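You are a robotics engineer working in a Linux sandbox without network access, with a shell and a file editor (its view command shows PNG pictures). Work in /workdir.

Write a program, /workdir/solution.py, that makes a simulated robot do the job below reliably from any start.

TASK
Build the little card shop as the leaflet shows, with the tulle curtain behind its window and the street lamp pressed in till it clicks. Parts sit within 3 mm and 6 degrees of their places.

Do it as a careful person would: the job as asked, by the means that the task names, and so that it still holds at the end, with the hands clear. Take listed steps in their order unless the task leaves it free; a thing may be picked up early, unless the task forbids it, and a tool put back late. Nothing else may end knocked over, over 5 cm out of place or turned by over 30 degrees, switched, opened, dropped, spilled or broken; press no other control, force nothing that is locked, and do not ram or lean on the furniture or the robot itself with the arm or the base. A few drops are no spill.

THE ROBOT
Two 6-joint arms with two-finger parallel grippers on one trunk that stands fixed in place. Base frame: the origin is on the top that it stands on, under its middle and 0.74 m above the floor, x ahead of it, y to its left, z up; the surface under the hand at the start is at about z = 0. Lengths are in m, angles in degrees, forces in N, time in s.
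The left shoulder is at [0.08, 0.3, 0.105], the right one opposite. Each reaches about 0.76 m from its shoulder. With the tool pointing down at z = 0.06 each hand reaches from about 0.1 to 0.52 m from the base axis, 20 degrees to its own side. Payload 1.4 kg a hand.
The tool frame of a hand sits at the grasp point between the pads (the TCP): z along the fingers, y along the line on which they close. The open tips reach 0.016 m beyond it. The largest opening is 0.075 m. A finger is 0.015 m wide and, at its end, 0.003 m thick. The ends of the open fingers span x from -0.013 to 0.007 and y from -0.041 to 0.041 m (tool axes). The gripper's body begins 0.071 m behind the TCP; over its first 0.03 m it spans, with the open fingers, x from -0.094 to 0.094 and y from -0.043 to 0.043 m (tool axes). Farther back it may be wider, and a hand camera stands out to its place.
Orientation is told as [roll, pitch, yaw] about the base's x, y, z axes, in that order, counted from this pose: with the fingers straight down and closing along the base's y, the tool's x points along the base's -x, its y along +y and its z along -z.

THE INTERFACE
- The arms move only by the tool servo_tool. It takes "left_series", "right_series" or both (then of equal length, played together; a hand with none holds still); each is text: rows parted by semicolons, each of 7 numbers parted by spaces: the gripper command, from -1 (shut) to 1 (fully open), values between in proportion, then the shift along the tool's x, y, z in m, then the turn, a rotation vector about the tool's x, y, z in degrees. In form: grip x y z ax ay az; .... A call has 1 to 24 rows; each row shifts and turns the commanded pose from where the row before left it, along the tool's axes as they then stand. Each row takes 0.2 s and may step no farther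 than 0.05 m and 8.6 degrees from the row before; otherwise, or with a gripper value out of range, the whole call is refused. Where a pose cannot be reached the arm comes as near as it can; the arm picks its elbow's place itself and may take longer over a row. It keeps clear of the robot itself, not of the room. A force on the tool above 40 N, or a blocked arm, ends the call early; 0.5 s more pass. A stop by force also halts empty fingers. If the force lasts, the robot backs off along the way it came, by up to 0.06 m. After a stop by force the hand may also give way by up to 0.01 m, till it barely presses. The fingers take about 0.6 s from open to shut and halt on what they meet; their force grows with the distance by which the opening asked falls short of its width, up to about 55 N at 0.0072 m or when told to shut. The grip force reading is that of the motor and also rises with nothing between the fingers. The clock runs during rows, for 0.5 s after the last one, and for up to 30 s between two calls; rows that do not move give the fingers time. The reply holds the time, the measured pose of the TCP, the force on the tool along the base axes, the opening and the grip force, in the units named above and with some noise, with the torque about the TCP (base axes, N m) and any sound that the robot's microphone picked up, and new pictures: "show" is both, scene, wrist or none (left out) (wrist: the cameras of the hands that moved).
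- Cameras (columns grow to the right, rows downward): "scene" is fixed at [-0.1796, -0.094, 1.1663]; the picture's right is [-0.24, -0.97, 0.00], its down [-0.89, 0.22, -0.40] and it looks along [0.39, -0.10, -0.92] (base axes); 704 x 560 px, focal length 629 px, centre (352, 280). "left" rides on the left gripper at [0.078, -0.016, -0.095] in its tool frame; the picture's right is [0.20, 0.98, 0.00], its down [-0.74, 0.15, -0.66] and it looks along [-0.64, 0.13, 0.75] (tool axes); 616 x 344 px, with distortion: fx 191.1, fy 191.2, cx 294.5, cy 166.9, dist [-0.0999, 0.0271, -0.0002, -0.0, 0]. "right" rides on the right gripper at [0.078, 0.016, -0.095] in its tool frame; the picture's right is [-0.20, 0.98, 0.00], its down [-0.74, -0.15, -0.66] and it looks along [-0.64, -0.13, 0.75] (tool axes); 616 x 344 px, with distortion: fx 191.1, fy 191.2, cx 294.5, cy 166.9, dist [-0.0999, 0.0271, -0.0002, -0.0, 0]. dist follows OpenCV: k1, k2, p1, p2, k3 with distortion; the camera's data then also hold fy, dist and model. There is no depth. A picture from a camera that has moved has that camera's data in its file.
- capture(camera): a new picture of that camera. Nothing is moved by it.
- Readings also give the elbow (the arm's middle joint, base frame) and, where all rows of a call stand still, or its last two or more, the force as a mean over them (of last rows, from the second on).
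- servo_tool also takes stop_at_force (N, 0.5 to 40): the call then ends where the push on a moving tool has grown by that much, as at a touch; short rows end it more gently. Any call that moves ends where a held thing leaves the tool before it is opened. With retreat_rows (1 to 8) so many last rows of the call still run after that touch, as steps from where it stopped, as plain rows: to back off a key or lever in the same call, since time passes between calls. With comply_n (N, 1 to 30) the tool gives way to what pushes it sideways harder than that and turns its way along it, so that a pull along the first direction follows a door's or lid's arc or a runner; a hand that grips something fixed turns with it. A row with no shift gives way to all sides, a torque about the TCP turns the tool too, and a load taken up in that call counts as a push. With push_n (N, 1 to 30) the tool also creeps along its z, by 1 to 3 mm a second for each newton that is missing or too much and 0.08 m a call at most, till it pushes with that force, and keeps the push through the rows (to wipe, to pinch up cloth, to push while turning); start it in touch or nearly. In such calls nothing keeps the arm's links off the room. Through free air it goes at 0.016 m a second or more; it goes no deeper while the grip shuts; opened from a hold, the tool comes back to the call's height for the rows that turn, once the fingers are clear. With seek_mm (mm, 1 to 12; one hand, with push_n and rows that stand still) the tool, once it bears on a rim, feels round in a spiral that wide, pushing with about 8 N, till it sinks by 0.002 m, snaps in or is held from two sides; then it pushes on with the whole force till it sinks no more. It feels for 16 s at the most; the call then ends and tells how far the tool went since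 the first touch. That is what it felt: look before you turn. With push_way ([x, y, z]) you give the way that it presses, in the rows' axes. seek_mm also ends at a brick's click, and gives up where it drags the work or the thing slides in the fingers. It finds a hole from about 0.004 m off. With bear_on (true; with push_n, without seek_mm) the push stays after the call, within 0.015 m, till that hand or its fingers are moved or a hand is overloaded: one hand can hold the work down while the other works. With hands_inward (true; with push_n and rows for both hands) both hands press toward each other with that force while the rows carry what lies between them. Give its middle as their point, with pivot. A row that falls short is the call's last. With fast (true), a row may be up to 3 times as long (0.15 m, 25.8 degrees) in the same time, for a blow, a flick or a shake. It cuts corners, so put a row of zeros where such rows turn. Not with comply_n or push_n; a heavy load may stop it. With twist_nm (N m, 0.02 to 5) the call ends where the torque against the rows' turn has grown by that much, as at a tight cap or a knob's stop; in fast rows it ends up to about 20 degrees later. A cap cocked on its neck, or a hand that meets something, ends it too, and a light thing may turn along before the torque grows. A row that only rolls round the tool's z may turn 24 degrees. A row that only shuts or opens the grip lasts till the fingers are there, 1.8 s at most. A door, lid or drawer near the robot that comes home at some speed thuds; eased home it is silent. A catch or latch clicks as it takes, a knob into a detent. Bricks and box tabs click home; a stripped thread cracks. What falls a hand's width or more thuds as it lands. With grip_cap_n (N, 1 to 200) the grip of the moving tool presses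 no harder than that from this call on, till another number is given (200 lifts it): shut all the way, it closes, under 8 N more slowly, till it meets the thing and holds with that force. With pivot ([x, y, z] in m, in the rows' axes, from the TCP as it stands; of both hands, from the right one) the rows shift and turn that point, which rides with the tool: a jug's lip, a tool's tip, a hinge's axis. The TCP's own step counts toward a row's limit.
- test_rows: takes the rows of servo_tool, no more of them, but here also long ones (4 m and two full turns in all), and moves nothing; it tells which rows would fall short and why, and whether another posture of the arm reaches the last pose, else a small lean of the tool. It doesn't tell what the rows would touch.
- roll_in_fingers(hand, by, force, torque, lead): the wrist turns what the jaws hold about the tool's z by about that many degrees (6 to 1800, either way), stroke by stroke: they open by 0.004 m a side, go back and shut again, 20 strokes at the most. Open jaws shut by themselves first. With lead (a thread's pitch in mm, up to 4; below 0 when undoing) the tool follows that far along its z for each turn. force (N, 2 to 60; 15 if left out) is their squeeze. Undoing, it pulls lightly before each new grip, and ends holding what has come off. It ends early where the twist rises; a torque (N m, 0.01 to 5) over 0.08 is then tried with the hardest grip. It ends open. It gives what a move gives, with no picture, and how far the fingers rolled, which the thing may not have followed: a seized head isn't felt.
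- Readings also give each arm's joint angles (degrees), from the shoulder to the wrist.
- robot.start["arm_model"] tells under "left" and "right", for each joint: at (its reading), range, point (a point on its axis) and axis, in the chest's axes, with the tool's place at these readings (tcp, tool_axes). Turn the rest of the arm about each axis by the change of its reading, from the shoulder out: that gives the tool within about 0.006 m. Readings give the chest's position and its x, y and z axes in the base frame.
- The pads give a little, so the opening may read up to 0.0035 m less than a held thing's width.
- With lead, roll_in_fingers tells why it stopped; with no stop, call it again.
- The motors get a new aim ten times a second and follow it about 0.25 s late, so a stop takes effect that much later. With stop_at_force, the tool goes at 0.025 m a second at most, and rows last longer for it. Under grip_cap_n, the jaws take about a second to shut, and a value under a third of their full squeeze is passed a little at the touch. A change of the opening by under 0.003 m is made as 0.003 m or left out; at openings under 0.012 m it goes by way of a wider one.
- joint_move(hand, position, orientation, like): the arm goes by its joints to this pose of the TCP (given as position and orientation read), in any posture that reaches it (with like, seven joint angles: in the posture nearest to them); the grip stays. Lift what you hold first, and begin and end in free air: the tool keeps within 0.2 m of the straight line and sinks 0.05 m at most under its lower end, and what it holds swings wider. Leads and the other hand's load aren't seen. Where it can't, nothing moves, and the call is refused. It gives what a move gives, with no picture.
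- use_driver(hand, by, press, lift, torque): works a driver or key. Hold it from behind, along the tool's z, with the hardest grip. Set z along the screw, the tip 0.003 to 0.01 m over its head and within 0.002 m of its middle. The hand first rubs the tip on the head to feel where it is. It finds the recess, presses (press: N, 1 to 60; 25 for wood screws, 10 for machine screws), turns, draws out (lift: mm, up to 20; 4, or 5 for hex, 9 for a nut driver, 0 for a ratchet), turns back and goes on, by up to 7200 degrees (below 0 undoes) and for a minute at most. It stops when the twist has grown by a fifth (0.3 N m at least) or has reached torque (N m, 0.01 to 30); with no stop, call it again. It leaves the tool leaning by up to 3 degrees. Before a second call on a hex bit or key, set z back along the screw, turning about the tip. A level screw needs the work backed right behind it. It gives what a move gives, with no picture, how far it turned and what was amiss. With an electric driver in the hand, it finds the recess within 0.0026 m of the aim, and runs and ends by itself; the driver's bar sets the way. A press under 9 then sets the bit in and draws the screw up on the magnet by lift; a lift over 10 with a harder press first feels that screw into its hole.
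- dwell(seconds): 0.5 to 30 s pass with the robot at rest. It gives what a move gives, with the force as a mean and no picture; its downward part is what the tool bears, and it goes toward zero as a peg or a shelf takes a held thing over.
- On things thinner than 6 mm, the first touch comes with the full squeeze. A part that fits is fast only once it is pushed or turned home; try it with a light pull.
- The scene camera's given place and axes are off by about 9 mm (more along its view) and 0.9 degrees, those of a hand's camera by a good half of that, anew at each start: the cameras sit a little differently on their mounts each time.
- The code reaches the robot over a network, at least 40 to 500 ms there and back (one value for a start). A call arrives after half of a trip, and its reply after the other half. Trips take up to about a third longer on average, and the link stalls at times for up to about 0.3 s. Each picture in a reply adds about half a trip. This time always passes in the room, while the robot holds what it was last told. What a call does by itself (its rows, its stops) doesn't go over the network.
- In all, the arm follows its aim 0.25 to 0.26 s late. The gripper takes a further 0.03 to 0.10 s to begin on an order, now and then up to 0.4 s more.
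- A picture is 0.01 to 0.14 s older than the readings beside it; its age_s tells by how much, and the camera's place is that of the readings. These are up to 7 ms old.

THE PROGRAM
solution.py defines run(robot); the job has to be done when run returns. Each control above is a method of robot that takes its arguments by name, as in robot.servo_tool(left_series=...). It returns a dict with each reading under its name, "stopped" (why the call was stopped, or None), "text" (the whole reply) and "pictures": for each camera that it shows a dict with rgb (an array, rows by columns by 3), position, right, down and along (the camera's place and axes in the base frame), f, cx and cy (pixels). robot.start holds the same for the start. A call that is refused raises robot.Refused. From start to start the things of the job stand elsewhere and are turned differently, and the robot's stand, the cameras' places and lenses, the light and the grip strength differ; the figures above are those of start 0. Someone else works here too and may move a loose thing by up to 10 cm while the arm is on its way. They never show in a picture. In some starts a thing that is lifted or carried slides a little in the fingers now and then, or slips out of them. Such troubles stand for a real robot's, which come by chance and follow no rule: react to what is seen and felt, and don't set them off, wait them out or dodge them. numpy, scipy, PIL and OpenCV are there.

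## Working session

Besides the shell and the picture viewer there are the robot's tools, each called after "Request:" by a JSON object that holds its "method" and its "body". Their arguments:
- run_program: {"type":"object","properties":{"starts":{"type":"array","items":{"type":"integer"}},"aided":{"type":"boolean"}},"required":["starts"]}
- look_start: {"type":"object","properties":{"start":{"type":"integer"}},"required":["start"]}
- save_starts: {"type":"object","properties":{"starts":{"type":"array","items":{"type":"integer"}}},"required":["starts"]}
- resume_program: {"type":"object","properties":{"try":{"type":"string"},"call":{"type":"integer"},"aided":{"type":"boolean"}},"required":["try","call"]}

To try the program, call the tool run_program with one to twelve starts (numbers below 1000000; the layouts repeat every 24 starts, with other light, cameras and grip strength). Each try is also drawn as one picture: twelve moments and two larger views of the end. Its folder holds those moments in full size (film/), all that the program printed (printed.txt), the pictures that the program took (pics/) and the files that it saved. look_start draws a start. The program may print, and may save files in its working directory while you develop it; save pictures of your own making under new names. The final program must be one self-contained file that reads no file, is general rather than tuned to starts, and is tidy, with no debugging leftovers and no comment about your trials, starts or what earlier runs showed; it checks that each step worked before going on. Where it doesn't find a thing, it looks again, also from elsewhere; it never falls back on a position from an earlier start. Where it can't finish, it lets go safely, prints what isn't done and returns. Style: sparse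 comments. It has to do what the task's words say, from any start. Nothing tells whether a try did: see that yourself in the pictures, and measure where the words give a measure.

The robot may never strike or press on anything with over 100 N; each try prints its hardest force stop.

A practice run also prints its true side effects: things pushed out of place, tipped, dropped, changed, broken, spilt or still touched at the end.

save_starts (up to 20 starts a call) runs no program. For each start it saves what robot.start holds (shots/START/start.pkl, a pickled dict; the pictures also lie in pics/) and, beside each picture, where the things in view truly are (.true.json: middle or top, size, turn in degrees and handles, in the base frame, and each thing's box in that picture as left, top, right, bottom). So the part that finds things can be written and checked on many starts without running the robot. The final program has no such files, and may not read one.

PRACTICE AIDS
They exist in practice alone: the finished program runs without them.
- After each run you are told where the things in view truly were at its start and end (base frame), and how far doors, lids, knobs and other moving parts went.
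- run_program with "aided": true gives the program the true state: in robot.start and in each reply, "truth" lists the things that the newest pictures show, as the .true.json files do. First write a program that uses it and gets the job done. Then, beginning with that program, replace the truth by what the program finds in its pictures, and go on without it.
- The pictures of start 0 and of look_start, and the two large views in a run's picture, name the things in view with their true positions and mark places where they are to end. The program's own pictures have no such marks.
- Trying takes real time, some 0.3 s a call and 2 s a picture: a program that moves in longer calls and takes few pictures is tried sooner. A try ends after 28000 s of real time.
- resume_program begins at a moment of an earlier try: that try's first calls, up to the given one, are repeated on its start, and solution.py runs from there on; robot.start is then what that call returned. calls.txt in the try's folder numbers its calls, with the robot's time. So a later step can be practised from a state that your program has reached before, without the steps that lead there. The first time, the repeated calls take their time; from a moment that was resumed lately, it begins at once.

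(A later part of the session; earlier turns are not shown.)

```bash
cd /workdir && cat src/d_view.py src/e_board.py src/f_calib.py
```

```text
# ---------------------------------------------------------------- pictures

def sample(image, uv):
    flat = uv.reshape(-1, 2).astype(np.float32)
    rows = np.pad(flat, ((0, 1024 - len(flat) % 1024), (0, 0))).reshape(-1, 1024, 2)
    out = cv2.remap(image, rows, None, cv2.INTER_LINEAR, borderMode=cv2.BORDER_REPLICATE)
    return out.reshape((-1,) + image.shape[2:])[:len(flat)].reshape(uv.shape[:-1] + image.shape[2:])


class View:
    """One picture of the hand camera."""

    def __init__(self, picture, gap, model):
        self.rgb = picture['rgb'].astype(np.float32)
        self.grey = self.rgb.mean(2)
        self.light = (self.rgb / 255) ** 2.2
        self.focal = np.array([picture['f'], picture.get('fy', picture['f'])])
        self.centre = np.array([picture['cx'], picture['cy']])
        self.dist = np.asarray(picture.get('dist', np.zeros(5)))
        told = shift(*np.asarray(picture['position']) * 1000)
        told[:3, :3] = np.transpose([picture['right'], picture['down'], picture['along']])
        self.q = MOTORS.joints(frame(vector(told)) @ inv(MOUNT))
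        self.gap, self.board, self.fields = gap, None, {}
        self.place(model)

    def place(self, model):
        self.hand = model.pose(self.q)
        self.camera = self.hand @ model.mount
        self.fingers = hand_shape(round(self.gap)), self.hand

    def warp(self, xy):
        k1, k2, p1, p2, k3 = self.dist
        x, y = xy[..., 0], xy[..., 1]
        r = np.minimum(x * x + y * y, 6)
        gain = 1 + r * (k1 + r * (k2 + r * k3))
        return np.stack([x * gain + 2 * p1 * x * y + p2 * (r + 2 * x * x),
                         y * gain + 2 * p2 * x * y + p1 * (r + 2 * y * y)], -1)

    def pixel(self, X):
        """Pixels of points in the camera's frame."""
        xy = np.clip(X[..., :2] / np.maximum(X[..., 2:], 1e-3), -9, 9)
        return np.where(X[..., 2:] > 5, self.warp(xy) * self.focal + self.centre, -99)

    def ray(self, uv):
        xy = seen = (uv - self.centre) / self.focal
        for _ in range(15):
            xy = xy + .8 * (seen - self.warp(xy))
        return np.concatenate([xy, np.ones_like(xy[..., :1])], -1)

    def inside(self, uv, border=3):
        return ((uv > border) & (uv < np.array(self.grey.shape[::-1]) - 1 - border)).all(-1)

    def on_plane(self, uv, z):
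        d = self.ray(uv) @ self.camera[:3, :3].T
        return self.camera[:3, 3] + d * (z - self.camera[2, 3]) / np.minimum(d[..., 2:], -1e-3)

    def hidden(self, X, screens, grow=1.):
        """Which of the world points X lie behind one of the (shape, pose) screens."""
        out = np.zeros(len(X), bool)
        for shape, T in screens:
            local = apply(inv(T), np.vstack([self.camera[:3, 3], X]))
            out |= shape.hides(local[0], local[1:], grow)
        return out

    def outline(self, shape, T, screens=()):
        """Points on the edges of a shape that can be seen from here, and their directions."""
        eye = (inv(T) @ self.camera)[:3, 3]
        front = ((eye - shape.points) * shape.normals).sum(-1) > 0
        k = np.flatnonzero((front[0] != front[1]) | (front[0] & shape.sharp))
        k = k[self.inside(self.pixel(apply(inv(self.camera) @ T, shape.points[k])))]
        k = k[~shape.hides(eye, shape.points[k], -.1)]
        k = k[~self.hidden(apply(T, shape.points[k]), screens)]
        return shape.points[k], shape.along[k]

    def project_edges(self, T, points, along):
        """Pixel, normal and length in the picture of each piece of edge."""
        T = inv(self.camera) @ T
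        uv = self.pixel(apply(T, points))
        way = self.pixel(apply(T, points + along)) - uv
        return uv, unit(way[..., ::-1] * [1, -1]), np.linalg.norm(way, axis=-1)

    def edge_field(self, blur):
        """Each pixel's edge as a vector at twice its angle, of length 1 on a clear edge's crest."""
        if blur not in self.fields:
            gy, gx = np.gradient(cv2.GaussianBlur(self.light ** .4, (0, 0), blur), axis=(0, 1))
            crest = cv2.dilate((gx * gx + gy * gy).sum(2), np.ones((2 * round(2 * blur) + 1,) * 2))
            field = np.dstack([(gx * gx - gy * gy).sum(2), 2 * (gx * gy).sum(2)])
            self.fields[blur] = field / (crest + (.025 / blur) ** 2)[..., None]
        return self.fields[blur]

    def find_edges(self, uv, normal, reach):
        """Offset along each normal of the likeliest edge, and its contrast from 0 to 1."""
        steps = np.arange(-reach - 1.5, reach + 1.6, .5)
        line = uv[:, None] + normal[:, None] * steps[:, None]
        side = normal[:, None, ::-1] * [.7, -.7]
        light = sum(sample(self.light, line + k * side) for k in (-1, 0, 1)) / 3
        light = (light[:, :-2] + 2 * light[:, 1:-1] + light[:, 2:]) / 4
        scale = (light.mean(1, keepdims=True) + .01) ** .6
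        slope = np.linalg.norm((light[:, 2:] - light[:, :-2]) / scale, axis=2)
        a, b, c, at = slope[:, :-2], slope[:, 1:-1], slope[:, 2:], steps[3:-3]
        contrast = np.where((b >= a) & (b > c), b * b / (b * b + .12 ** 2), 0)
        best = (contrast * np.exp(-(at / reach) ** 2)).argmax(1)
        a, b, c, contrast = (x[np.arange(len(uv)), best] for x in (a, b, c, contrast))
        return at[best] + .25 * np.clip((c - a) / (2 * b - a - c + 1e-9), -1, 1), contrast


def score_poses(shape, T, poses, sights, blur=.7):
    """How well a shape's outline, as it shows at T, lies on edges at each of the poses near T."""
    score, total = np.zeros(len(poses)), 5.
    for view, carrier, screens in sights:
        points, along = view.outline(shape, carrier @ T, screens)
        k = slice(None, None, len(points) // 150 + 1)
        uv, normal, length = view.project_edges(carrier @ poses, points[k], along[k] * k.step)
        (a, b), (x, y) = np.moveaxis(sample(view.edge_field(blur), uv), -1, 0), np.moveaxis(normal, -1, 0)
        length = np.median(length, 0)
        score += (a * (x * x - y * y) + 2 * b * x * y).clip(-.2) @ length
        total += length.sum()
    return score / total


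def align(shape, T, sights, prior, spread, reaches=(4, 2.5, 1.5), about=np.eye(4)):
    """Fits a shape's pose to edges in pictures.

    Each sight is (view, carrier, screens), with the shape at carrier @ T. The fit is drawn
    toward the pose prior by the spread of the six coordinates of the shape's frame about.
    Gives the pose and the share of the outline that lies on an edge.
    """
    nudges, support = frame(.05 * np.eye(6)), 0.
    for reach in reaches:
        rows = []
        for view, carrier, screens in sights:
            points, along = view.outline(shape, carrier @ T, screens)
            if len(points):
                uv, normal, length = view.project_edges(carrier @ T, points, along)
                moved = view.pixel(apply(inv(view.camera) @ carrier @ T @ nudges, points))
                rows.append(np.c_[((moved - uv) * normal).sum(-1).T / .05,
                                  np.transpose(view.find_edges(uv, normal, reach)), length])
        if not rows:
            return T, 0.
        rows = np.vstack(rows)
        J, (offset, contrast, length) = rows[:, :6], rows[:, 6:].T
        off = vector(inv(prior @ about) @ T @ about)
        P = (vector(inv(prior @ about) @ T @ nudges @ about) - off).T / .05 / np.reshape(spread, (6, 1))
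        step = np.zeros(6)
        for scale in np.array([1, .6, .4, .3, .3]) * reach:
            weight = contrast * length / (1 + ((offset - J @ step) / scale) ** 2) ** 2
            step = np.linalg.solve(J.T * weight @ J + P.T @ P, J.T * weight @ offset - P.T @ (off / spread))
        T = T @ frame(step)
        support = (contrast * (np.abs(offset - J @ step) < .7)) @ length / (length.sum() + 5)
    return T, support


def fit(shape, T, sights, ranges, spread, blur=.7, about=np.eye(4)):
    """Tries all offsets from T that the six ranges make in the frame about, and aligns the best."""
    poses = T @ about @ frame(grid(*ranges)) @ inv(about)
    best = poses[score_poses(shape, T, poses, sights, blur).argmax()]
    return align(shape, best, sights, T, spread, (2 + 1.5 * blur, 2, 1.5), about)


# ---------------------------------------------------------------- the plinth's chequered floor

def centre_corners(image, uv, arms):
    """Moves pixels to where the image is point-symmetric; also tells which came to be so."""
    maps = np.dstack([image, *np.gradient(image)[::-1]])
    for _ in range(5):
        a, b = sample(maps, uv[:, None] + arms), sample(maps, uv[:, None] - arms)
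        odd, J = (a - b)[..., :1], (a - b)[..., 1:]
        Jt = np.swapaxes(J, 1, 2)
        uv = uv - np.clip(np.linalg.solve(Jt @ J + 1e-6 * np.eye(2), Jt @ odd)[..., 0], -1, 1)
    return uv, (a + b)[..., 0], odd[..., 0].std(1) < .25 * (a + b)[..., 0].std(1)


def chequer_corners(view):
    smooth = cv2.GaussianBlur(np.log(view.grey + 20), (0, 0), 1.2)
    gy, gx = np.gradient(smooth)
    gxy, gxx = np.gradient(gx)
    saddle = gxy * gxy - gxx * np.gradient(gy, axis=0)
    peak = (saddle == cv2.dilate(saddle, np.ones((5, 5)))) & (saddle > 2e-4)
    uv = np.argwhere(peak)[:, ::-1].astype(float)
    uv, _, ok = centre_corners(smooth, uv[view.inside(uv, 4)], circle(2.6, 0, sides=16)[:8, :2])
    return np.delete(uv[ok], cKDTree(uv[ok]).query_pairs(2, output_type='ndarray')[:, 1], 0)


def tile_corners(view, T):
    """The floor's corners that show clearly near where the pose T puts them."""
    points = grid(span(90, 10), np.arange(-10, 71, 10), [FLOOR])
    arms = grid(span(3.5, 1.4) + .7, [.7, 2.1, 3.5], [0])
    arms = arms[np.abs(arms[:, 0]) < 4]
    near = [view.pixel(apply(T, (points[:, None] + k * arms).reshape(-1, 3))) for k in (1, -1)]
    uv, values, ok = centre_corners(view.grey, view.pixel(apply(T, points)),
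                                    (near[0] - near[1]).reshape(len(points), -1, 2) / 2)
    pattern = unit(np.tanh(arms[:, 0] / 1.5) * np.tanh(arms[:, 1] / 1.5))
    match = unit(values - values.mean(1, keepdims=True)) @ pattern
    ok &= (match * (-1) ** (points[:, :2].sum(1) / 10) < -.8) & (values.std(1) > 8)
    ok &= view.inside(uv, 5)
    return uv[ok], points[ok]


def grow_lattice(view, uv):
    """The largest 10 mm lattice among the corners: its pixels, points and pose in the camera."""
    P = view.on_plane(uv, FLOOR)[:, :2] @ [1, 1j]
    near = np.abs(P - complex(*view.camera[:2, 3])) < 400
    uv, P = uv[near], P[near]
    if len(P) < 12:
        return None
    flat = np.c_[P.real, P.imag]
    arms = (P[cKDTree(flat).query(flat, 5)[1][:, 1:]] - P[:, None]) / 10
    square = (np.abs((arms ** 4).mean(1)) / (np.abs(arms) ** 4).mean(1) - np.abs(arms.mean(1))
              - np.abs(np.log(np.abs(arms))).mean(1))
    rays, best = view.ray(uv)[:, :2], (11, None)
    for seed in np.argsort(-square)[:5]:
        cell = 10 * np.abs(arms[seed]).mean() * np.exp(1j * np.angle((arms[seed] ** 4).mean()) / 4)
        ij = np.c_[((P - P[seed]) / cell).real, ((P - P[seed]) / cell).imag]
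        for radius in (1.6, 2.5, 3.5, 5, 7, 10, 20):
            index = np.round(ij)
            ok = (np.abs(ij - index).max(1) < .25) & (np.hypot(*index.T) < radius)
            H = cv2.findHomography(rays[ok], index[ok], cv2.RANSAC, .2)[0] if ok.sum() > 5 else None
            if H is None:
                break
            ij = cv2.perspectiveTransform(rays[None], H)[0]
        else:
            ok &= np.abs(ij - index).max(1) < .12
            if ok.sum() > best[0]:
                T = shift(*flat[seed]) @ turn('z', np.angle(cell, deg=True))
                best = ok.sum(), (uv[ok], np.c_[index[ok] * 10, np.full(ok.sum(), FLOOR)],
                                  inv(view.camera) @ T)
    return best[1]


def floor_kind(x, y):
    """0 dark tile, 1 white tile, 2 paving, 3 socket, 4 beside the plinth."""
    kind = np.where(y > -20, (x // 10 + y // 10) % 2, 2)
    for outline in SOCKETS:
        (x0, y0, _), (x1, y1, _) = outline.min(0), outline.max(0)
        kind[(x > x0) & (x < x1) & (y > y0) & (y < y1)] = 3
    return np.where((np.abs(x) > 100) | (np.abs(y) > 80), 4, kind)


def rank_placements(view, T, points, screens):
    """Scores for the ways in which the plinth can lie on the lattice T, and their poses."""
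    cells = grid(np.arange(-235, 240, 10), np.arange(-235, 240, 10), [FLOOR])
    uv = view.pixel(apply(T, cells))
    seen = view.inside(uv, 1) & ~view.hidden(apply(view.camera @ T, cells), screens)
    colour = np.log(sample(cv2.GaussianBlur(view.rgb, (0, 0), .8), uv) + 3).reshape(48, 48, 3)
    i, j = (points[:, :2] // 10 + 24).astype(int).T
    around = np.stack([colour[i - a, j - b] for a in (0, 1) for b in (0, 1)], 1)
    dark, white = np.median(np.sort(around, 1)[:, 1:3], 0)
    shade = (colour - white).mean(2) / (dark - white).mean()
    warmth = (colour - white) @ [1, 0, -1]
    kinds = [(1, .25, -.1, .12), (.05, .22, 0, .06), (.2, .22, -.06, .06), (1.5, .4, 0, .2),
             (.3, .3, .25, .1)]
    fit = np.log([np.exp(-((shade - a) / b) ** 2 / 2 - ((warmth - c) / d) ** 2 / 2) / (b * d) + 1.5
                  for a, b, c, d in kinds]) * seen.reshape(48, 48)
    fit -= fit.max(0) / 2
    for a, b in itertools.product((0, 1), repeat=2):
        fit[2:, i - a, j - b] -= 1
    kind = floor_kind(*grid(np.arange(-115, 120, 10), np.arange(-95, 100, 10)).T).reshape(24, 20)
    scores, poses = [], []
    for quarter in range(4):
        plan = np.rot90(kind, quarter)
        score = sum(cv2.matchTemplate(np.float32(f), np.float32(plan == k), cv2.TM_CCORR)
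                    for k, f in enumerate(fit))
        xy = (grid(*map(range, score.shape)) + np.array(plan.shape) / 2 - 24) * 10
        scores.append(score.ravel())
        poses.append(shift(*xy.T) @ turn('z', 90 * quarter))
    return np.concatenate(scores), np.concatenate(poses)


def read_floor(view, screens, expected=None):
    """The plinth's pose in the camera's frame and its covariance, or None."""
    lattice = grow_lattice(view, chequer_corners(view))
    if lattice is None:
        return None
    uv, points, T = lattice

    def solve():
        return least_squares(lambda v: (view.pixel(apply(T @ frame(v), points)) - uv).ravel(),
                             np.zeros(6), loss='cauchy', f_scale=.3)
    for _ in range(2):
        T = T @ frame(solve().x)
    scores, poses = rank_placements(view, T, points, screens)
    if expected is not None:
        off = vector(inv(expected) @ view.camera @ T @ poses)
        scores[(np.hypot(off[:, 0], off[:, 1]) < 5) & (np.abs(off[:, 5]) < 6)] += 45
    second, first = np.argsort(scores)[-2:]
    view.dbg = len(uv), scores[first], scores[first] - scores[second]
    if scores[first] - scores[second] < 25:
        return None
    T = T @ poses[first]
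    for _ in range(2):
        uv, points = tile_corners(view, T)
        if len(uv) < 10:
            return None
        fit = solve()
        T = T @ frame(fit.x)
    view.dbg += len(uv), np.median(np.abs(fit.fun)) * 100
    if np.median(np.abs(fit.fun)) > .3:
        return None
    return T, np.linalg.inv(fit.jac.T @ fit.jac + 1e-6 * np.eye(6)) * .2 ** 2


# ---------------------------------------------------------------- calibration

JOINT_PLAY = np.array([.12, .04, .04, .04, .05, .06])
USUAL = np.r_[np.zeros(14), -.9]
SPREAD = np.array([.01, 1, 1, 2.5, 2.5, 2.5, 3, 3, 6, .5, .5, .5, 1, .3, .5])


def floor_covariance(view, model):
    """How far the plinth as seen may lie from where the joint readings put it."""
    J = model.jacobian(view.q, model.mount @ view.board[0]) * JOINT_PLAY
    return view.board[1] + J @ J.T + np.diag([.2, .2, .2, .03, .03, .03]) ** 2


def calibrate(model, views):
    """Fits the arm to pictures of the plinth at rest; also gives each picture's misfit."""
    q, seen = np.array([v.q for v in views]), np.array([v.board[0] for v in views])
    white = np.linalg.inv(np.linalg.cholesky([floor_covariance(v, model) for v in views]))
    start = level(model.pose(q[-1]) @ model.mount @ seen[-1], 0)

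    def misfit(x):
        arm = Kinematics(x[:15])
        plinth = start @ shift(*x[15:17]) @ turn('z', x[17])
        return (white @ vector(inv(arm.pose(q) @ arm.mount @ seen) @ plinth)[..., None]).ravel()
    x = least_squares(lambda x: np.r_[misfit(x), (x[:15] - USUAL) / SPREAD],
                      np.r_[model.values, 0, 0, 0], loss='soft_l1', f_scale=2).x
    return Kinematics(x[:15]), np.sqrt((misfit(x).reshape(-1, 6) ** 2).mean(1))
```

```bash
cd /workdir && cat src/g_arm.py src/h_plan.py src/i_job.py
```

```text
# ---------------------------------------------------------------- motion

LAG = np.array([.2, .45, .42, .27, .4, .33])


class Trouble(Exception):
    """A step did not go as it should."""


class Arm:
    """The right arm; q is what its motors read and aim what they were last told."""

    def __init__(self, robot):
        self.robot, self.model = robot, Kinematics(USUAL)
        self.note(robot.start)
        self.aim, self.opening = self.q, self.gap
        self.sag, self.in_step = np.array([0, .45, -.5, .2, 0, 0]), False

    def note(self, reply):
        roll, pitch, yaw = reply['right_orientation']
        self.q = MOTORS.joints(shift(*np.asarray(reply['right_position']) * 1000) @ turn('z', yaw)
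                               @ turn('y', pitch) @ turn('x', roll) @ DOWN)
        self.gap, self.reply = max(reply['right_finger_gap'] * 1000, 0), reply

    @property
    def pose(self):
        return self.model.pose(self.q)

    def send(self, path, **options):
        """Plays joint angles as rows, with more rows between those that lie far apart."""
        aims = [self.aim]
        for q in np.reshape(path, (-1, 6)):
            step = vector(inv(MOTORS.pose(aims[-1])) @ MOTORS.pose(q))
            size = max(np.linalg.norm(step[:3]) / 32, np.linalg.norm(step[3:]) / 7,
                       np.abs(q - aims[-1]).max() / 8)
            aims.extend(np.linspace(aims[-1], q, int(size) + 2)[1:])
        poses = MOTORS.pose(aims)
        rows = ['%.4f %.6f %.6f %.6f %.4f %.4f %.4f' % (min(self.opening / 37.5 - 1, 1), *v[:3] / 1000, *v[3:])
                for v in vector(inv(poses[:-1]) @ poses[1:])]
        for i in range(0, len(rows), 24):
            self.note(self.robot.servo_tool(right_series=';'.join(rows[i:i + 24]), **options))
            if self.reply['stopped']:
                self.aim, self.in_step = self.q, False
                raise Trouble(self.reply['stopped'])
        self.aim = aims[-1]

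    def go(self, path, free=True, **options):
        """Follows a path, allowing for each joint's sag and friction; in free air it learns the sag."""
        path = np.reshape(path, (-1, 6))
        steps = np.diff(np.vstack([self.q, path]), axis=0)
        self.send(path - self.sag + LAG * np.clip(steps / .12, -1, 1), **options)
        if free:
            if np.linalg.norm(self.pose[:3, 3] - self.model.pose(path[-1])[:3, 3]) > 9:
                raise Trouble('the hand did not get where it was sent')
            self.sag += .6 * (self.q - path[-1]) * (np.abs(steps[-1]) > .4)

    def nudge(self, step):
        """Moves some joints by a little, each with a run-up, while friction holds the others."""
        q, moved = self.q + step, step != 0
        rest = np.where(moved, q - self.sag, self.aim)
        self.send(rest + moved * (LAG * np.c_[[-1, -1, 1, 1, 0]] - np.c_[[.5, .5, 0, 0, 0]]))
        self.sag += .4 * (self.q - q) * moved

    def ease(self):
        """Takes the strain off the joints."""
        self.send(self.q - self.sag)

    def dip(self, angle):
        """Turns the shoulder alone, which lowers or raises the hand along a known arc."""
        aim = np.tile(self.aim, (3, 1))
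        aim[:, 1] = self.q[1] - self.sag[1] + np.sign(angle) * LAG[1] + angle * np.array([.4, .8, 1])
        self.send(aim)

    def set_aim(self):
        """Ties the servo's aim to a known pose; for free air only."""
        self.aim, T = self.q, MOTORS.pose(self.q)
        angles = Rotation.from_matrix((T @ DOWN)[:3, :3]).as_euler('xyz', degrees=True)
        self.note(self.robot.joint_move(hand='right', position=(T[:3, 3] / 1000).tolist(),
                                        orientation=angles.tolist(),
                                        like=self.reply['right_joint angles']))
        self.in_step = True

    def fingers(self, opening, force=200):
        self.opening = opening
        self.send(self.aim, grip_cap_n=force)

    def look(self):
        return View(self.robot.capture(camera='right')['pictures']['right'], self.gap, self.model)


def within_reach(model, hands, pivots, most):
    """Leans poses outward about the pivots by as little as the joints allow.

    Gives the joint angles (NaN where no lean will do) and the lean.
    """
    angles = np.linspace(0, most, 17)
    wrist = (hands @ inv(WRIST_TO_TCP))[..., :3, 3] - BASE
    hinge = shift(*np.moveaxis(pivots, -1, 0)) @ turn('z', np.degrees(np.arctan2(wrist[..., 1], wrist[..., 0])))
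    q = model.joints(hinge[..., None, :, :] @ turn('y', -angles) @ (inv(hinge) @ hands)[..., None, :, :])
    ok = model.room(q) > 1
    first = ok.argmax(-1)
    q = np.take_along_axis(q, first[..., None, None], -2)[..., 0, :]
    return np.where(ok.any(-1)[..., None], q, np.nan), angles[first]


def straight(a, b, step=8.):
    """Poses from a (left out) to b."""
    v = vector(inv(a) @ b)
    n = int(max(np.linalg.norm(v[:3]) / step, np.linalg.norm(v[3:]) / step * 2)) + 1
    return a @ frame(np.linspace(0, 1, n + 1)[1:, None] * v)


class Space:
    """Knows what stands in the way of the hand and its load."""

    def __init__(self, model, obstacles, gap, load=None):
        self.model, self.obstacles = model, obstacles + [(ROOM, np.eye(4))]
        self.bodies = [(hand_shape(round(gap)), np.eye(4)), (CAMERA, np.eye(4))] + ([load] if load else [])
        self.corners = np.vstack([apply(T, shape.corners) for shape, T in self.bodies])

    def height(self, hands):
        return apply(hands, self.corners)[..., 2].min(-1)

    def clearance(self, q):
        shoulder, elbow, forearm, hands = self.model.links(np.reshape(q, (-1, 6)))
        out = [separation(shape, hands @ T, self.obstacles + [(ARM_FOOT, np.eye(4))])
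               for shape, T in self.bodies]
        bones = np.concatenate([apply(shoulder, grid([0], [0], range(100, 265, 40))),
                                apply(elbow, grid(range(0, 245, 40), [0], [50])),
                                forearm[:, None, :3, 3]], 1)
        out += [shape.distance(apply(inv(T), bones), 65).min(1) - 35 for shape, T in self.obstacles]
        return np.min(out, 0)

    def column(self, q, ceiling):
        """Joint angles that lift the hand from q till all of it is over the ceiling."""
        path, T = [q], self.model.pose(q)
        foot = self.corners[apply(T, self.corners)[:, 2].argmin()]
        while self.height(T) < ceiling:
            T = shift(z=min(15, ceiling + 1 - self.height(T))) @ T
            q, _ = within_reach(self.model, T, apply(T, [foot])[0], 10)
            if np.isnan(q).any() or len(path) > 20:
                raise Trouble('no way up for the hand')
            T = self.model.pose(q)
            path.append(q)

    def route(self, a, b, ceiling):
        """Joint angles from a to b, with the forearm raised so as to pass over everything."""
        path = np.linspace(a, b, int(np.abs(b - a).max() / 6) + 2)
        need = min(self.clearance([a, b]).min(), 25) - 1
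        floor = min(self.height(self.model.pose([a, b])).min(), ceiling) - 1
        bow = np.sin(np.linspace(0, np.pi, len(path)))[:, None] ** .6
        for elbow, shoulder in sorted(grid(range(0, 41, 4), range(0, 31, 10)).tolist(), key=sum):
            q = path - bow.round(6) * [0, shoulder, elbow - shoulder * .7, 0, 0, 0]
            if (self.model.room(q[1:]).min() > 0 and self.height(self.model.pose(q)).min() > floor
                    and self.clearance(q).min() > need):
                return q[1:]
        raise Trouble('no free way for the arm')


# ---------------------------------------------------------------- choosing a grasp

def grasps(part):
    """Poses of the TCP in a part's frame, with the side, tilt and hold of each."""
    step = 15 if part.round else 90 if part.shape in (COUNTER, CHIMNEY) else 180
    ways = grid(range(0, 360, step), span(55, 5), range(len(part.holds)))
    x, z = part.holds[ways[:, 2].astype(int)].T
    return shift(x, 0, z) @ turn('z', ways[:, 0]) @ turn('y', ways[:, 1]) @ DOWN, ways


def width(part, grasp):
    """The part's breadth between the fingers."""
    corners = part.shape.corners
    return 2 * apply(inv(grasp), corners[corners[:, 2] > grasp[2, 3] - 14])[:, 1].max()


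def site_cost(model, obstacles, part, site, poses, rise, play):
    """How awkward each grasp is for a part at a site, with the fingers open by play."""
    sites = shift(z=[0, rise]) @ site
    q, lean = within_reach(model, sites[:, None] @ poses, sites[:, None, :3, 3], 4)
    cost = 2 * np.exp(-model.room(q).min(0).clip(0) / 3) + 2 * lean[0] + lean[1]
    cost[~(q[..., 2].min(0) > 26)] = np.inf
    gaps = np.round([width(part, G) + play for G in poses])
    for gap in np.unique(gaps):
        k, space = (gaps == gap) & np.isfinite(cost), Space(model, obstacles, gap)
        if k.any():
            clear = np.minimum(space.clearance(q[0, k]), space.height(site @ poses[k]))
            cost[k] += np.where(clear > 1, 6 * np.exp(-clear.clip(0) / 2.5), np.inf)
    return cost


def rank_grasps(model, obstacles, part, start, goal):
    """(cost, grasp, goal) for the ways to carry a part from start to goal, best first."""
    poses, ways = grasps(part)
    take = site_cost(model, obstacles, part, start, poses, 20, 20)
    take += (ways[:, 1] / 25) ** 2 + np.linalg.norm(poses[:, :3, 3] - poses[0, :3, 3], axis=1) / 25
    leave = site_cost(model, obstacles, part, goal, poses, part.depth + 4, 9)
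    spin = ways[None, :, 0] - ways[:, None, 0]
    turned = (turn('z', spin)[..., :2, :2] @ poses[:, None, :2, 3:])[..., 0]
    same = ((spin * part.turns % 360 == 0) & (ways[None, :, 1] == ways[:, None, 1])
            & (poses[None, :, 2, 3] == poses[:, None, 2, 3]) & (np.abs(turned - poses[:, :2, 3]).max(-1) < .1))
    cost = np.where(same, take[:, None] + leave, np.inf)
    best = zip(*np.unravel_index(np.argsort(cost, None)[:30], cost.shape))
    return [(cost[i, j], poses[i], goal @ turn('z', spin[i, j])) for i, j in best if np.isfinite(cost[i, j])]


# ---------------------------------------------------------------- the work

EYE = np.eye(4)


def spread_out(q, count):
    """Of many joint angles, a few that differ as much as can be."""
    chosen = [0]
    for _ in range(count - 1):
        apart = np.linalg.norm((q[:, None] - q[chosen]) * [1.5, 1, 1, 1, 1, .5], axis=2)
        chosen.append(apart.min(1).argmax())
    return list(q[chosen])


def misfit(part, a, b):
    """The farthest that any corner of a part lies from itself between two poses."""
    return np.linalg.norm(apply(a, part.shape.corners) - apply(b, part.shape.corners), axis=1).max()


class Builder:
    def __init__(self, robot):
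        self.arm, self.random = Arm(robot), np.random.default_rng(1)
        self.plinth, self.rack = Thing('plinth', PLINTH), Thing('rack', RACK)
        self.parts, self.load = kit(self.plinth), None

    # moving about

    def obstacles(self, *others):
        return [(thing.shape, thing.pose) for thing in [self.plinth, self.rack] + self.parts
                if thing.local is not None and thing not in others]

    def space(self, *others):
        load = self.load and (self.load.shape, self.load.local)
        return Space(self.arm.model, self.obstacles(self.load, *others), max(self.arm.gap, self.arm.opening), load)

    def ceiling(self):
        return 14 + max([POST_TOP] + [apply(T, shape.corners)[:, 2].max() for shape, T in self.obstacles(self.load)])

    def rise(self):
        path = self.space().column(self.arm.q, self.ceiling())
        if len(path) > 1:
            self.arm.go(path[1:])
        if not self.arm.in_step:
            self.arm.set_aim()

    def travel(self, q):
        self.rise()
        self.arm.go(self.space().route(self.arm.q, q, self.ceiling()))

    def joints(self, hand, pivot):
        q, _ = within_reach(self.arm.model, hand, pivot, 6)
        if np.isnan(q).any():
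            raise Trouble('out of reach')
        return q

    def way_down(self, hand, pivot):
        """Joint angles from over the ceiling down to a pose of the hand."""
        return self.space().column(self.joints(hand, pivot), self.ceiling())[::-1]

    # looking

    def viewpoints(self, target, near, far, count=20000):
        """Joint angles, over the ceiling, from which the camera has a point well in view."""
        model, space, draw = self.arm.model, self.space(), lambda a, b: self.random.uniform(a, b, count)
        cameras = turn('z', draw(-180, 180)) @ turn('x', draw(-40, 40)) @ turn('y', draw(-40, 40)) @ DOWN @ MOUNT
        rays = (cameras[:, :3, :3] @ unit(np.c_[draw(-.7, .7), draw(-.5, -.2), np.ones(count)])[..., None])[..., 0]
        cameras[:, :3, 3] = target - rays * draw(near, far)[:, None]
        hands = cameras @ inv(model.mount)
        k = (rays[:, 2] < -.6) & (np.linalg.norm(hands[:, :2, 3] - BASE[:2], axis=1) > 150)
        q = model.joints(hands[k])
        q = q[(model.room(q) > 3) & (q[:, 0] < 50) & (q[:, 2] > 30)][:1000]
        q = q[space.height(model.pose(q)) > self.ceiling() + 8][:400]
        return q[space.clearance(q) > 25]

    def tour(self, stops):
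        """Takes a picture at each of the joint angles, the nearest first."""
        views = []
        while stops:
            self.travel(stops.pop(np.abs(stops - self.arm.q).max(1).argmin()))
            views.append(self.arm.look())
        return views

    def calibrate(self):
        views = self.tour(spread_out(self.viewpoints(apply(self.plinth.pose, [(0, 25, FLOOR)])[0], 170, 300), 9))
        for view in views:
            view.board = read_floor(view, [view.fingers])
        views = [view for view in views if view.board]
        self.arm.model, errors = calibrate(self.arm.model, views)
        views[-1].place(self.arm.model)
        self.plinth.put(level(views[-1].camera @ views[-1].board[0], 0))
        return errors

    def screens(self, view, *others):
        return [view.fingers] + self.obstacles(*others)

    def track_plinth(self, view):
        """Renews the plinth's pose from a picture and tells whether that went well."""
        screens = self.screens(view, self.plinth)
        view.board = read_floor(view, screens, self.plinth.pose)
        if view.board:
            T, cov = view.camera @ view.board[0], view.board[1]
            off = vector(inv(T) @ level(T, 0))[2:5]
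            self.plinth.put(T @ frame(cov[:, 2:5] @ np.linalg.solve(cov[2:5, 2:5] + np.diag([.5, .15, .15]) ** 2, off)))
            return True
        prior = level(self.plinth.pose, 0)
        T, support = align(PLINTH, self.plinth.pose, [(view, EYE, screens)], prior, (2, 2, .3, .1, .1, 1))
        view.dbg = support
        if support > .4:
            self.plinth.put(T)
        return support > .4

    def sights(self, views, *others):
        return [(view, EYE, self.screens(view, *others)) for view in views]

    def locate(self, thing, views, reach=10):
        """Renews the pose of a thing that stands on the table or in the rack; gives the support."""
        if thing.base is self.rack:
            self.locate(self.rack, views, reach)
            thing.local = thing.slot
            ranges, spread = (span(6, 1.5), span(1.5, .5), 0, span(3, .5), 0, 0), (4, 1, .3, 2, .2, .4)
            T, support = fit(thing.shape, thing.pose, self.sights(views, thing), ranges, spread)
        else:
            yaws = 0 if getattr(thing, 'round', False) else span(reach * .6, 1.5)
            ranges, spread = (span(reach, 1.5), span(reach, 1.5), 0, 0, 0, yaws), (9, 9, .3, .1, .1, np.max(yaws) + .1)
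            T, support = fit(thing.shape, level(thing.pose, 0), self.sights(views, thing), ranges, spread, 1.)
        thing.put(T, thing.base)
        return support

    def check_load(self, views):
        """Renews the pose of the part in the hand."""
        part = self.load
        part.local, support = align(part.shape, part.local, [(v, v.hand, [v.fingers]) for v in views],
                                    self.taken, (.7, .4, .5, .5, 1, .5), about=inv(self.taken))
        return support

    # handling

    def pick(self, part, grasp):
        arm, breadth = self.arm, width(part, grasp)
        arm.opening = breadth + 20
        over = shift(z=part.shape.high[2] - grasp[2, 3] + 26)
        self.travel(self.way_down(over @ part.pose @ grasp, part.pose[:3, 3])[0])
        views = [arm.look()]
        a = self.locate(part, views)
        arm.go(self.way_down(over @ part.pose @ grasp, part.pose[:3, 3]))
        views.append(arm.look())
        self.supports = a, self.locate(part, views, 4)
        hand = level(part.pose, 0) @ grasp
        hand[:3, 3] = (part.pose @ grasp)[:3, 3]
        q = self.joints(hand, hand[:3, 3])
        arm.go(arm.model.joints(straight(arm.pose, arm.model.pose(q))))
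        arm.ease()
        arm.fingers(0, part.force)
        self.load = part
        off = vector(inv(arm.pose) @ part.pose @ grasp)
        part.base, part.local = arm, frame(off * [1, 0, 1, 0, 1, 0]) @ inv(grasp)
        self.taken = part.local
        arm.go(arm.model.joints(straight(arm.pose, shift(z=16) @ arm.pose, 4)))
        views = [arm.look()]
        self.rise()
        views.append(arm.look())
        self.supports += self.check_load(views),
        return views

    def carry_to(self, part, pose):
        """Joint angles that bring the part in the hand to a pose."""
        return self.joints(pose @ inv(part.local), pose[:3, 3])

    def line_up(self, part, grasp, seat, views):
        """Brings the part in the hand to just over its mouth."""
        arm = self.arm

        def over(height):
            return part.host.pose @ seat @ shift(z=part.depth + height)
        self.travel(self.way_down(over(15) @ inv(part.local), over(15)[:3, 3])[0])
        views.append(arm.look())
        self.track_plinth(views[-1])
        self.check_load(views)
        arm.go(self.way_down(over(8) @ inv(part.local), over(8)[:3, 3]))
        views.append(arm.look())
        self.track_plinth(views[-1])
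        self.check_load(views)

    def landing(self, part, mouth):
        """Where the shoulder alone would set the part down: the joints' error there, and its size in mm."""
        model, q = self.arm.model, self.arm.q.copy()
        J = model.jacobian(q, part.local)
        for _ in range(3):
            miss = vector(inv(mouth) @ model.pose(q) @ part.local)
            q[1] -= miss[2] / J[2, 1]
        rows, used = ([0, 1, 2], [0, 1, 3]) if part.round else ([0, 1, 2, 5], [0, 1, 3, 5])
        error = np.zeros(6)
        error[used] = np.linalg.solve(J[rows][:, used], miss[rows])
        error[1] = 0
        lever = np.hypot(J[0], J[1]) + np.abs(np.radians(J[5])) * part.shape.high[0]
        return error, np.abs(error) * lever, miss, q[1] - self.arm.q[1], -1 / J[2, 1]

    def take_aim(self, part, mouth, within=.3, tries=8):
        for n in range(tries):
            error, size, *_ = self.landing(part, mouth)
            if size.max() < within:
                break
            self.arm.nudge(-error * (size >= within))
        return n
```

```bash
cd /workdir && cat dev/hook.py dev/x2.py dev/rl.py dev/lib.py dev/sheet.py mk.sh; cat /tmp/p1.py
```

```text
# ================================================================ dev
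import pickle, time
np.set_printoptions(precision=2, suppress=True, linewidth=170)
LOG = []; TAG = ['']; TRUTH = {}
NAMES = {'counter': 'little shop counter', 'dress form': 'little dress form', 'lamp': 'little street lamp', 'roof': 'lattice roof',
         'chimney': 'brick chimney', 'left pot': 'little rose pot', 'right pot': 'little rose pot', 'curtain': 'tulle curtain',
         'rear wall': 'striped rear wall', 'left wall': 'short side wall', 'right wall': 'short side wall', 'gate': 'arched gate',
         'front wall': 'shop front wall', 'sign': 'roof sign', 'plinth': 'shop plinth'}
B = [None]


def note_truth(r):
    d = {}
    for t in r.get('truth') or []:
        T = shift(t['centre'][0] * 1000, t['centre'][1] * 1000, t['foot_top_z'][0] * 1000) @ turn('z', t['yaw'])
        if not any(np.linalg.norm(T - U) < 3 for U, _ in d.get(t['name'], [])):
            d.setdefault(t['name'], []).append((T, t))
    TRUTH.update(d)
    return d


def _look(self):
    r = self.robot.capture(camera='right'); p = dict(r['pictures']['right']); note_truth(r); b = B[0]
    v = View(p, self.gap, self.model); v.index = len(LOG)
    p.update(tag=TAG[0], gap=self.gap / 1000, truth=r.get('truth'), q=self.q, aim=self.aim, model=self.model.values,
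             things={t.name: (t.pose, t.local if t is b.load else None) for t in [b.plinth, b.rack] + b.parts if t.local is not None})
    LOG.append(p)
    return v
Arm.look = _look


def save():
    pickle.dump(LOG, open('log.pkl', 'wb'))


def true_in_plinth(name, near=None):
    P = TRUTH['shop plinth'][0][0]
    l = [(vector(inv(P) @ T)[[0, 1, 2, 5]], t['tilt']) for T, t in TRUTH.get(NAMES[name], [])]
    return l if near is None or not l else min(l, key=lambda x: np.linalg.norm(x[0][:2] - near[:2, 3]))


def from_truth(b, robot):
    """coarse poses from the truth, calibration, and the poses again in the calibrated world"""
    note_truth(robot.start); note_truth(robot.capture(camera='scene')); first = dict(TRUTH)

    def assign(A):
        b.rack.put(A @ level(first['shop front wall'][0][0], 0) @ shift(0, -56)); used = {}
        for p in b.parts:
            if p.slot is not None: p.put(b.rack.pose @ p.slot, b.rack)
            else:
                l = first.get(NAMES[p.name]) or TRUTH.get(NAMES[p.name], []); k = used[NAMES[p.name]] = used.get(NAMES[p.name], -1) + 1
                if k < len(l): p.put(A @ l[k][0])
    b.plinth.put(first['shop plinth'][0][0]); assign(np.eye(4))
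    b.arm.opening = 10; TAG[0] = 'cal'
    print('cal', b.calibrate(), b.arm.model.values)
    P, Q = b.plinth.pose, TRUTH['shop plinth'][0][0]
    a = np.angle(complex(*(P[:2, 3] - BASE[:2])) / complex(*(Q[:2, 3] - BASE[:2])), deg=True); A = shift(*BASE) @ turn('z', a) @ shift(*-BASE)
    assign(shift(*(P - A @ Q)[:2, 3]) @ A)


def extra(r):
    return [l[:230] for l in r['text'].split('\n') if not l.startswith(('left', 'chest', 'right_', 't:', 'truth', 'right joints'))]


def run(robot):
    b = B[0] = Builder(robot); arm = b.arm; rng = np.random.default_rng(5)
    try:
        from_truth(b, robot)
        for part in b.parts:
            if part.local is None: print('no', part.name); continue
            TAG[0] = part.name
            R = rank_grasps(arm.model, b.obstacles(part), part, part.pose, part.goal)
            if not R: print('no grasp', part.name); continue
            c, grasp, goal = R[0]; seat = inv(part.host.pose) @ goal
            print('==', part.name, 'cost %.1f' % c, 'tilt %.0f' % np.degrees(np.arcsin(grasp[2, 0])), grasp[:3, 3], 'pic', len(LOG))
            views = b.pick(part, grasp)
            print(' gap %.1f force %.0f' % (arm.gap, arm.reply['right_grip_force']), np.array(b.supports))
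            b.line_up(part, grasp, seat, views)
            rel = lambda: vector(inv(part.host.pose @ seat @ shift(z=part.depth)) @ part.pose)
            at = lambda h, x=0, y=0: b.carry_to(part, part.host.pose @ seat @ shift(x, y, part.depth + h))
            arm.ease()
            mouth = lambda x=0, y=0: part.host.pose @ seat @ shift(x, y, part.depth)
            *_, drop, per = b.landing(part, mouth())
            arm.go(at(0) - [0, 4 * per, 0, 0, 0, 0]); arm.ease()

            def peck(o, within, tries):
                n = b.take_aim(part, mouth(*o), within, tries)
                *_, miss, drop, per = b.landing(part, mouth()); h = rel()[2]
                arm.dip(drop + 4.5 * per); r = rel()
                print('  peck', n, miss[[0, 1, 5]], 'h %.1f' % h, '->', r[[0, 1, 5]], 'z %.1f' % r[2], 'IN' if r[2] < -2.5 else '', 'F %.0f' % arm.reply['right_ft_force'][2])
                return r[2] < -2.5

            def back():
                arm.dip((rel()[2] - 4) * per); arm.ease()

            def see():
                v = arm.look(); P = b.plinth.pose; ok = b.track_plinth(v); views.append(v); s = b.check_load(views[-3:])
                print('  seen in hand', vector(part.local @ inv(b.taken)), '%.2f' % s, 'plinth', vector(inv(P) @ b.plinth.pose)[[0, 1, 5]], np.array(v.dbg).round())
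            see()
            for o in [(1.4, 0), (-1.4, 0), (0, 1.2), (0, -1.2)]:
                peck(o, .4, 3); back()
            see()
            for o in [(0, 0), (0, 0), (.7, 0), (-.7, 0), (0, .7), (0, -.7), (.7, .7), (-.7, .7), (.7, -.7), (-.7, -.7)]:
                if peck(o, .3, 8): break
                back()
            else:
                arm.look(); raise Trouble('not in')
            arm.go([at(h) for h in np.arange(rel()[2], -part.depth - 8, -4)], free=False)
            print(' home ', rel(), arm.reply['right_ft_force'], extra(arm.reply))
            if part.name == 'lamp':
                arm.note(robot.servo_tool(right_series=';'.join(['-1 0 0 0 0 0 0'] * 10), push_n=26, push_way=(arm.pose[:3, :3].T @ [0, 0, -1]).tolist()))
                print(' press', rel(), arm.reply['right_ft_force'], extra(arm.reply)); arm.aim, arm.in_step = arm.q - arm.sag, False
            arm.send(arm.q - arm.sag); arm.fingers(width(part, grasp) + 9)
            b.load = None; part.put(part.host.pose @ seat, part.host)
            b.rise(); v = arm.look()
            print(' true', true_in_plinth(part.name, part.seat), 'want', vector(inv(b.plinth.pose) @ part.pose)[[0, 1, 2, 5]])
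    except (Trouble, robot.Refused) as e:
        print('TROUBLE', e)
    finally:
        save()
from lib import *
def load(run):
    L=pickle.load(open(glob.glob(f'/workdir/runs/{run}*/log.pkl')[0],'rb'))
    class Lazy(dict):
        def __missing__(s,i):
            p=L[i];v=View(p,p['gap']*1000,Kinematics(p['model']));v.p=p;s[i]=v;return v
    return L,Lazy()
_pl=Thing('plinth',PLINTH);KIT={p.name:p for p in kit(_pl)};SH={n:p.shape for n,p in KIT.items()};SH.update(plinth=PLINTH,rack=RACK)
def scr(v,*but): return [v.fingers]+[(SH[n],T) for n,(T,_) in v.p['things'].items() if n not in but]
import sys,pickle,glob,time
sys.path.insert(0,'/workdir/dev')
for _f in sorted(glob.glob('/workdir/src/[a-y]_*.py')): exec(compile(open(_f).read(),_f,'exec'))
np.set_printoptions(precision=2,suppress=True,linewidth=190)
from sheet import sheet
def zoom(v,uv,S=5,pad=15,size=None,pts=(),gam=.75,flip=True):
    lo=np.floor(uv.min(0)-pad).astype(int);hi=np.ceil(uv.max(0)+pad).astype(int)
    if size: c=(lo+hi)/2;S=min(size[0]/(hi[0]-lo[0]),size[1]/(hi[1]-lo[1]));lo=c-np.array(size)/S/2;wh=size
    else: wh=tuple(((hi-lo)*S).astype(int))
    A=np.array([[S,0,-lo[0]*S],[0,S,-lo[1]*S]],float)
    if flip: A=-A;A[:,2]+=np.array(wh)-1
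    im=cv2.warpAffine((255*(v.rgb[...,::-1]/255)**gam).astype(np.uint8),A,tuple(int(x) for x in wh),flags=cv2.INTER_CUBIC)
    for P,col in pts:
        for p in P@A[:,:2].T+A[:,2]: cv2.circle(im,tuple((p*16).astype(int).tolist()),12,col,-1,cv2.LINE_AA,4)
    return im
def param_fit(build,x,sig,groups,reaches=(4,2.5,2,1.5,1.5),h=.05):
    """build(x)->Shape ; groups: list of dict(T,prior,spread,sights). joint fit of shape params and poses"""
    x=np.array(x,float)+np.random.default_rng(0).uniform(.002,.01,len(x));x0=x.copy();n=len(x);N=n+6*len(groups);sig=np.array(sig,float)
    for reach in reaches:
        S=build(x);JJ=[];OO=[]
        dP=[]
        for i in range(n):
            # same sampling for the nudged shape
            S2=build(x+1e-5*np.eye(n)[i]);dP.append((S2.points-S.points)/1e-5 if S2.points.shape==S.points.shape else (S.points-build(x-1e-5*np.eye(n)[i]).points)/1e-5)
        dP=np.array(dP);tree=cKDTree(S.points)
        for g,G in enumerate(groups):
            for view,car,scr in G['sights']:
                T=car@G['T'];p,al=view.outline(S,T,scr)
                if not len(p): continue
                uv,nr,ln=view.project_edges(T,p,al);off,c=view.find_edges(uv,nr,reach);k=tree.query(p)[1];A=inv(view.camera)@T
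                J=np.zeros((len(p),N));J[:,:n]=((view.pixel(apply(A,p+h*dP[:,k]))-uv)*nr).sum(-1).T/h
                J[:,n+6*g:n+6*g+6]=((view.pixel(apply(A@frame(h*np.eye(6)),p))-uv)*nr).sum(-1).T/h
                JJ.append(J);OO.append(np.c_[off,c*ln,ln])
        J=np.vstack(JJ);off,w0,ln=np.vstack(OO).T
        s=np.concatenate([sig]+[G['spread'] for G in groups]);d=np.concatenate([x-x0]+[vector(inv(G['prior'])@G['T']) for G in groups]);st=np.zeros(N)
        for sc in np.array([1,.6,.4,.3,.3])*reach:
            w=w0/(1+((off-J@st)/sc)**2)**2;H=J.T*w@J+np.diag(1/s**2);st=np.linalg.solve(H,J.T*w@off-d/s**2)
        x=x+st[:n]
        for g,G in enumerate(groups): G['T']=G['T']@frame(st[n+6*g:n+6*g+6])
    print('support %.2f'%((w0*(np.abs(off-J@st)<.7)).sum()/ln.sum()),'x',x,'\n   sd',np.sqrt(np.diag(np.linalg.inv(H)))[:n])
    return x
def overlay(view,S,T,scr=(),size=(380,380),pad=8,every=1):
    p,al=view.outline(S,T,scr);uv=view.pixel(apply(inv(view.camera)@T,p))
    if not len(uv): return np.zeros(size[::-1]+(3,),np.uint8)
    return zoom(view,uv,size=size,pad=pad,pts=[(uv[::every],(0,255,0))])
import cv2,numpy as np,pickle,sys
def sheet(ims,cols,name='v/a.jpg',labels=None):
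    ims=[np.ascontiguousarray(i) for i in ims]
    if labels is not None:
        for i,l in zip(ims,labels): cv2.putText(i,str(l),(4,16),0,.55,(0,255,255),1)
    while len(ims)%cols: ims.append(ims[0]*0)
    cv2.imwrite(name,np.vstack([np.hstack(ims[r:r+cols]) for r in range(0,len(ims),cols)]),[1,92])
if __name__=='__main__':
    L=pickle.load(open(sys.argv[1],'rb'));idx=eval(sys.argv[2]);cols=int(sys.argv[3])
    idx=[i for i in idx if i<len(L)]
    sheet([L[i]['rgb'][::-1,::-1,::-1] for i in idx],cols,sys.argv[4] if len(sys.argv)>4 else 'v/a.jpg',[f"{i} {L[i]['tag']}" for i in idx])
#!/bin/bash
cd /workdir; cat src/[a-y]_*.py "$@" > solution.py; python -c "import solution" && wc -l solution.py
import sys;sys.path.insert(0,'/workdir/dev')
from lib import *
import json
NAMES={'counter':'little shop counter','dress form':'little dress form','lamp':'little street lamp','roof':'lattice roof','chimney':'brick chimney','left pot':'little rose pot','right pot':'little rose pot'}
def layout(s):
    t=json.load(open(f'/workdir/shots/{s}/pics/000_scene.true.json'));t=t if isinstance(t,list) else t.get('things',t)
    d={}
    for x in t: d.setdefault(x['name'],[]).append(shift(x['centre'][0]*1000,x['centre'][1]*1000,0)@turn('z',x['yaw']))
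    plinth=Thing('plinth',PLINTH);plinth.put(d['shop plinth'][0]);rack=Thing('rack',RACK);rack.put(d['shop front wall'][0]@shift(0,-56));P=kit(plinth)
    for p in P:
        if p.slot is not None: p.put(rack.pose@p.slot,rack)
        elif d.get(NAMES[p.name]): p.put(d[NAMES[p.name]].pop())
    return plinth,rack,P
if __name__=='__main__':
  m=Kinematics(USUAL)
  for s in range(24):
    t0=time.time();plinth,rack,P=layout(s);out=[]
    for p in P:
        if p.local is None: out.append(p.name[:5]+':-');p.put(p.goal,p.host);continue
        obs=[(t.shape,t.pose) for t in [plinth,rack]+P if t is not p and t.local is not None]
        R=rank_grasps(m,obs,p,p.pose,p.goal)
        nm=p.name.replace('left ','l').replace('right ','r')[:4]
        out.append(f"{nm}:{R[0][0]:.1f}/{np.degrees(np.arcsin(R[0][1][2,0])):.0f}" if R else f"{nm}:XXXX")
        p.put(p.goal,p.host)
    print(s,' '.join(out),'%.0fs'%(time.time()-t0),flush=True)
```

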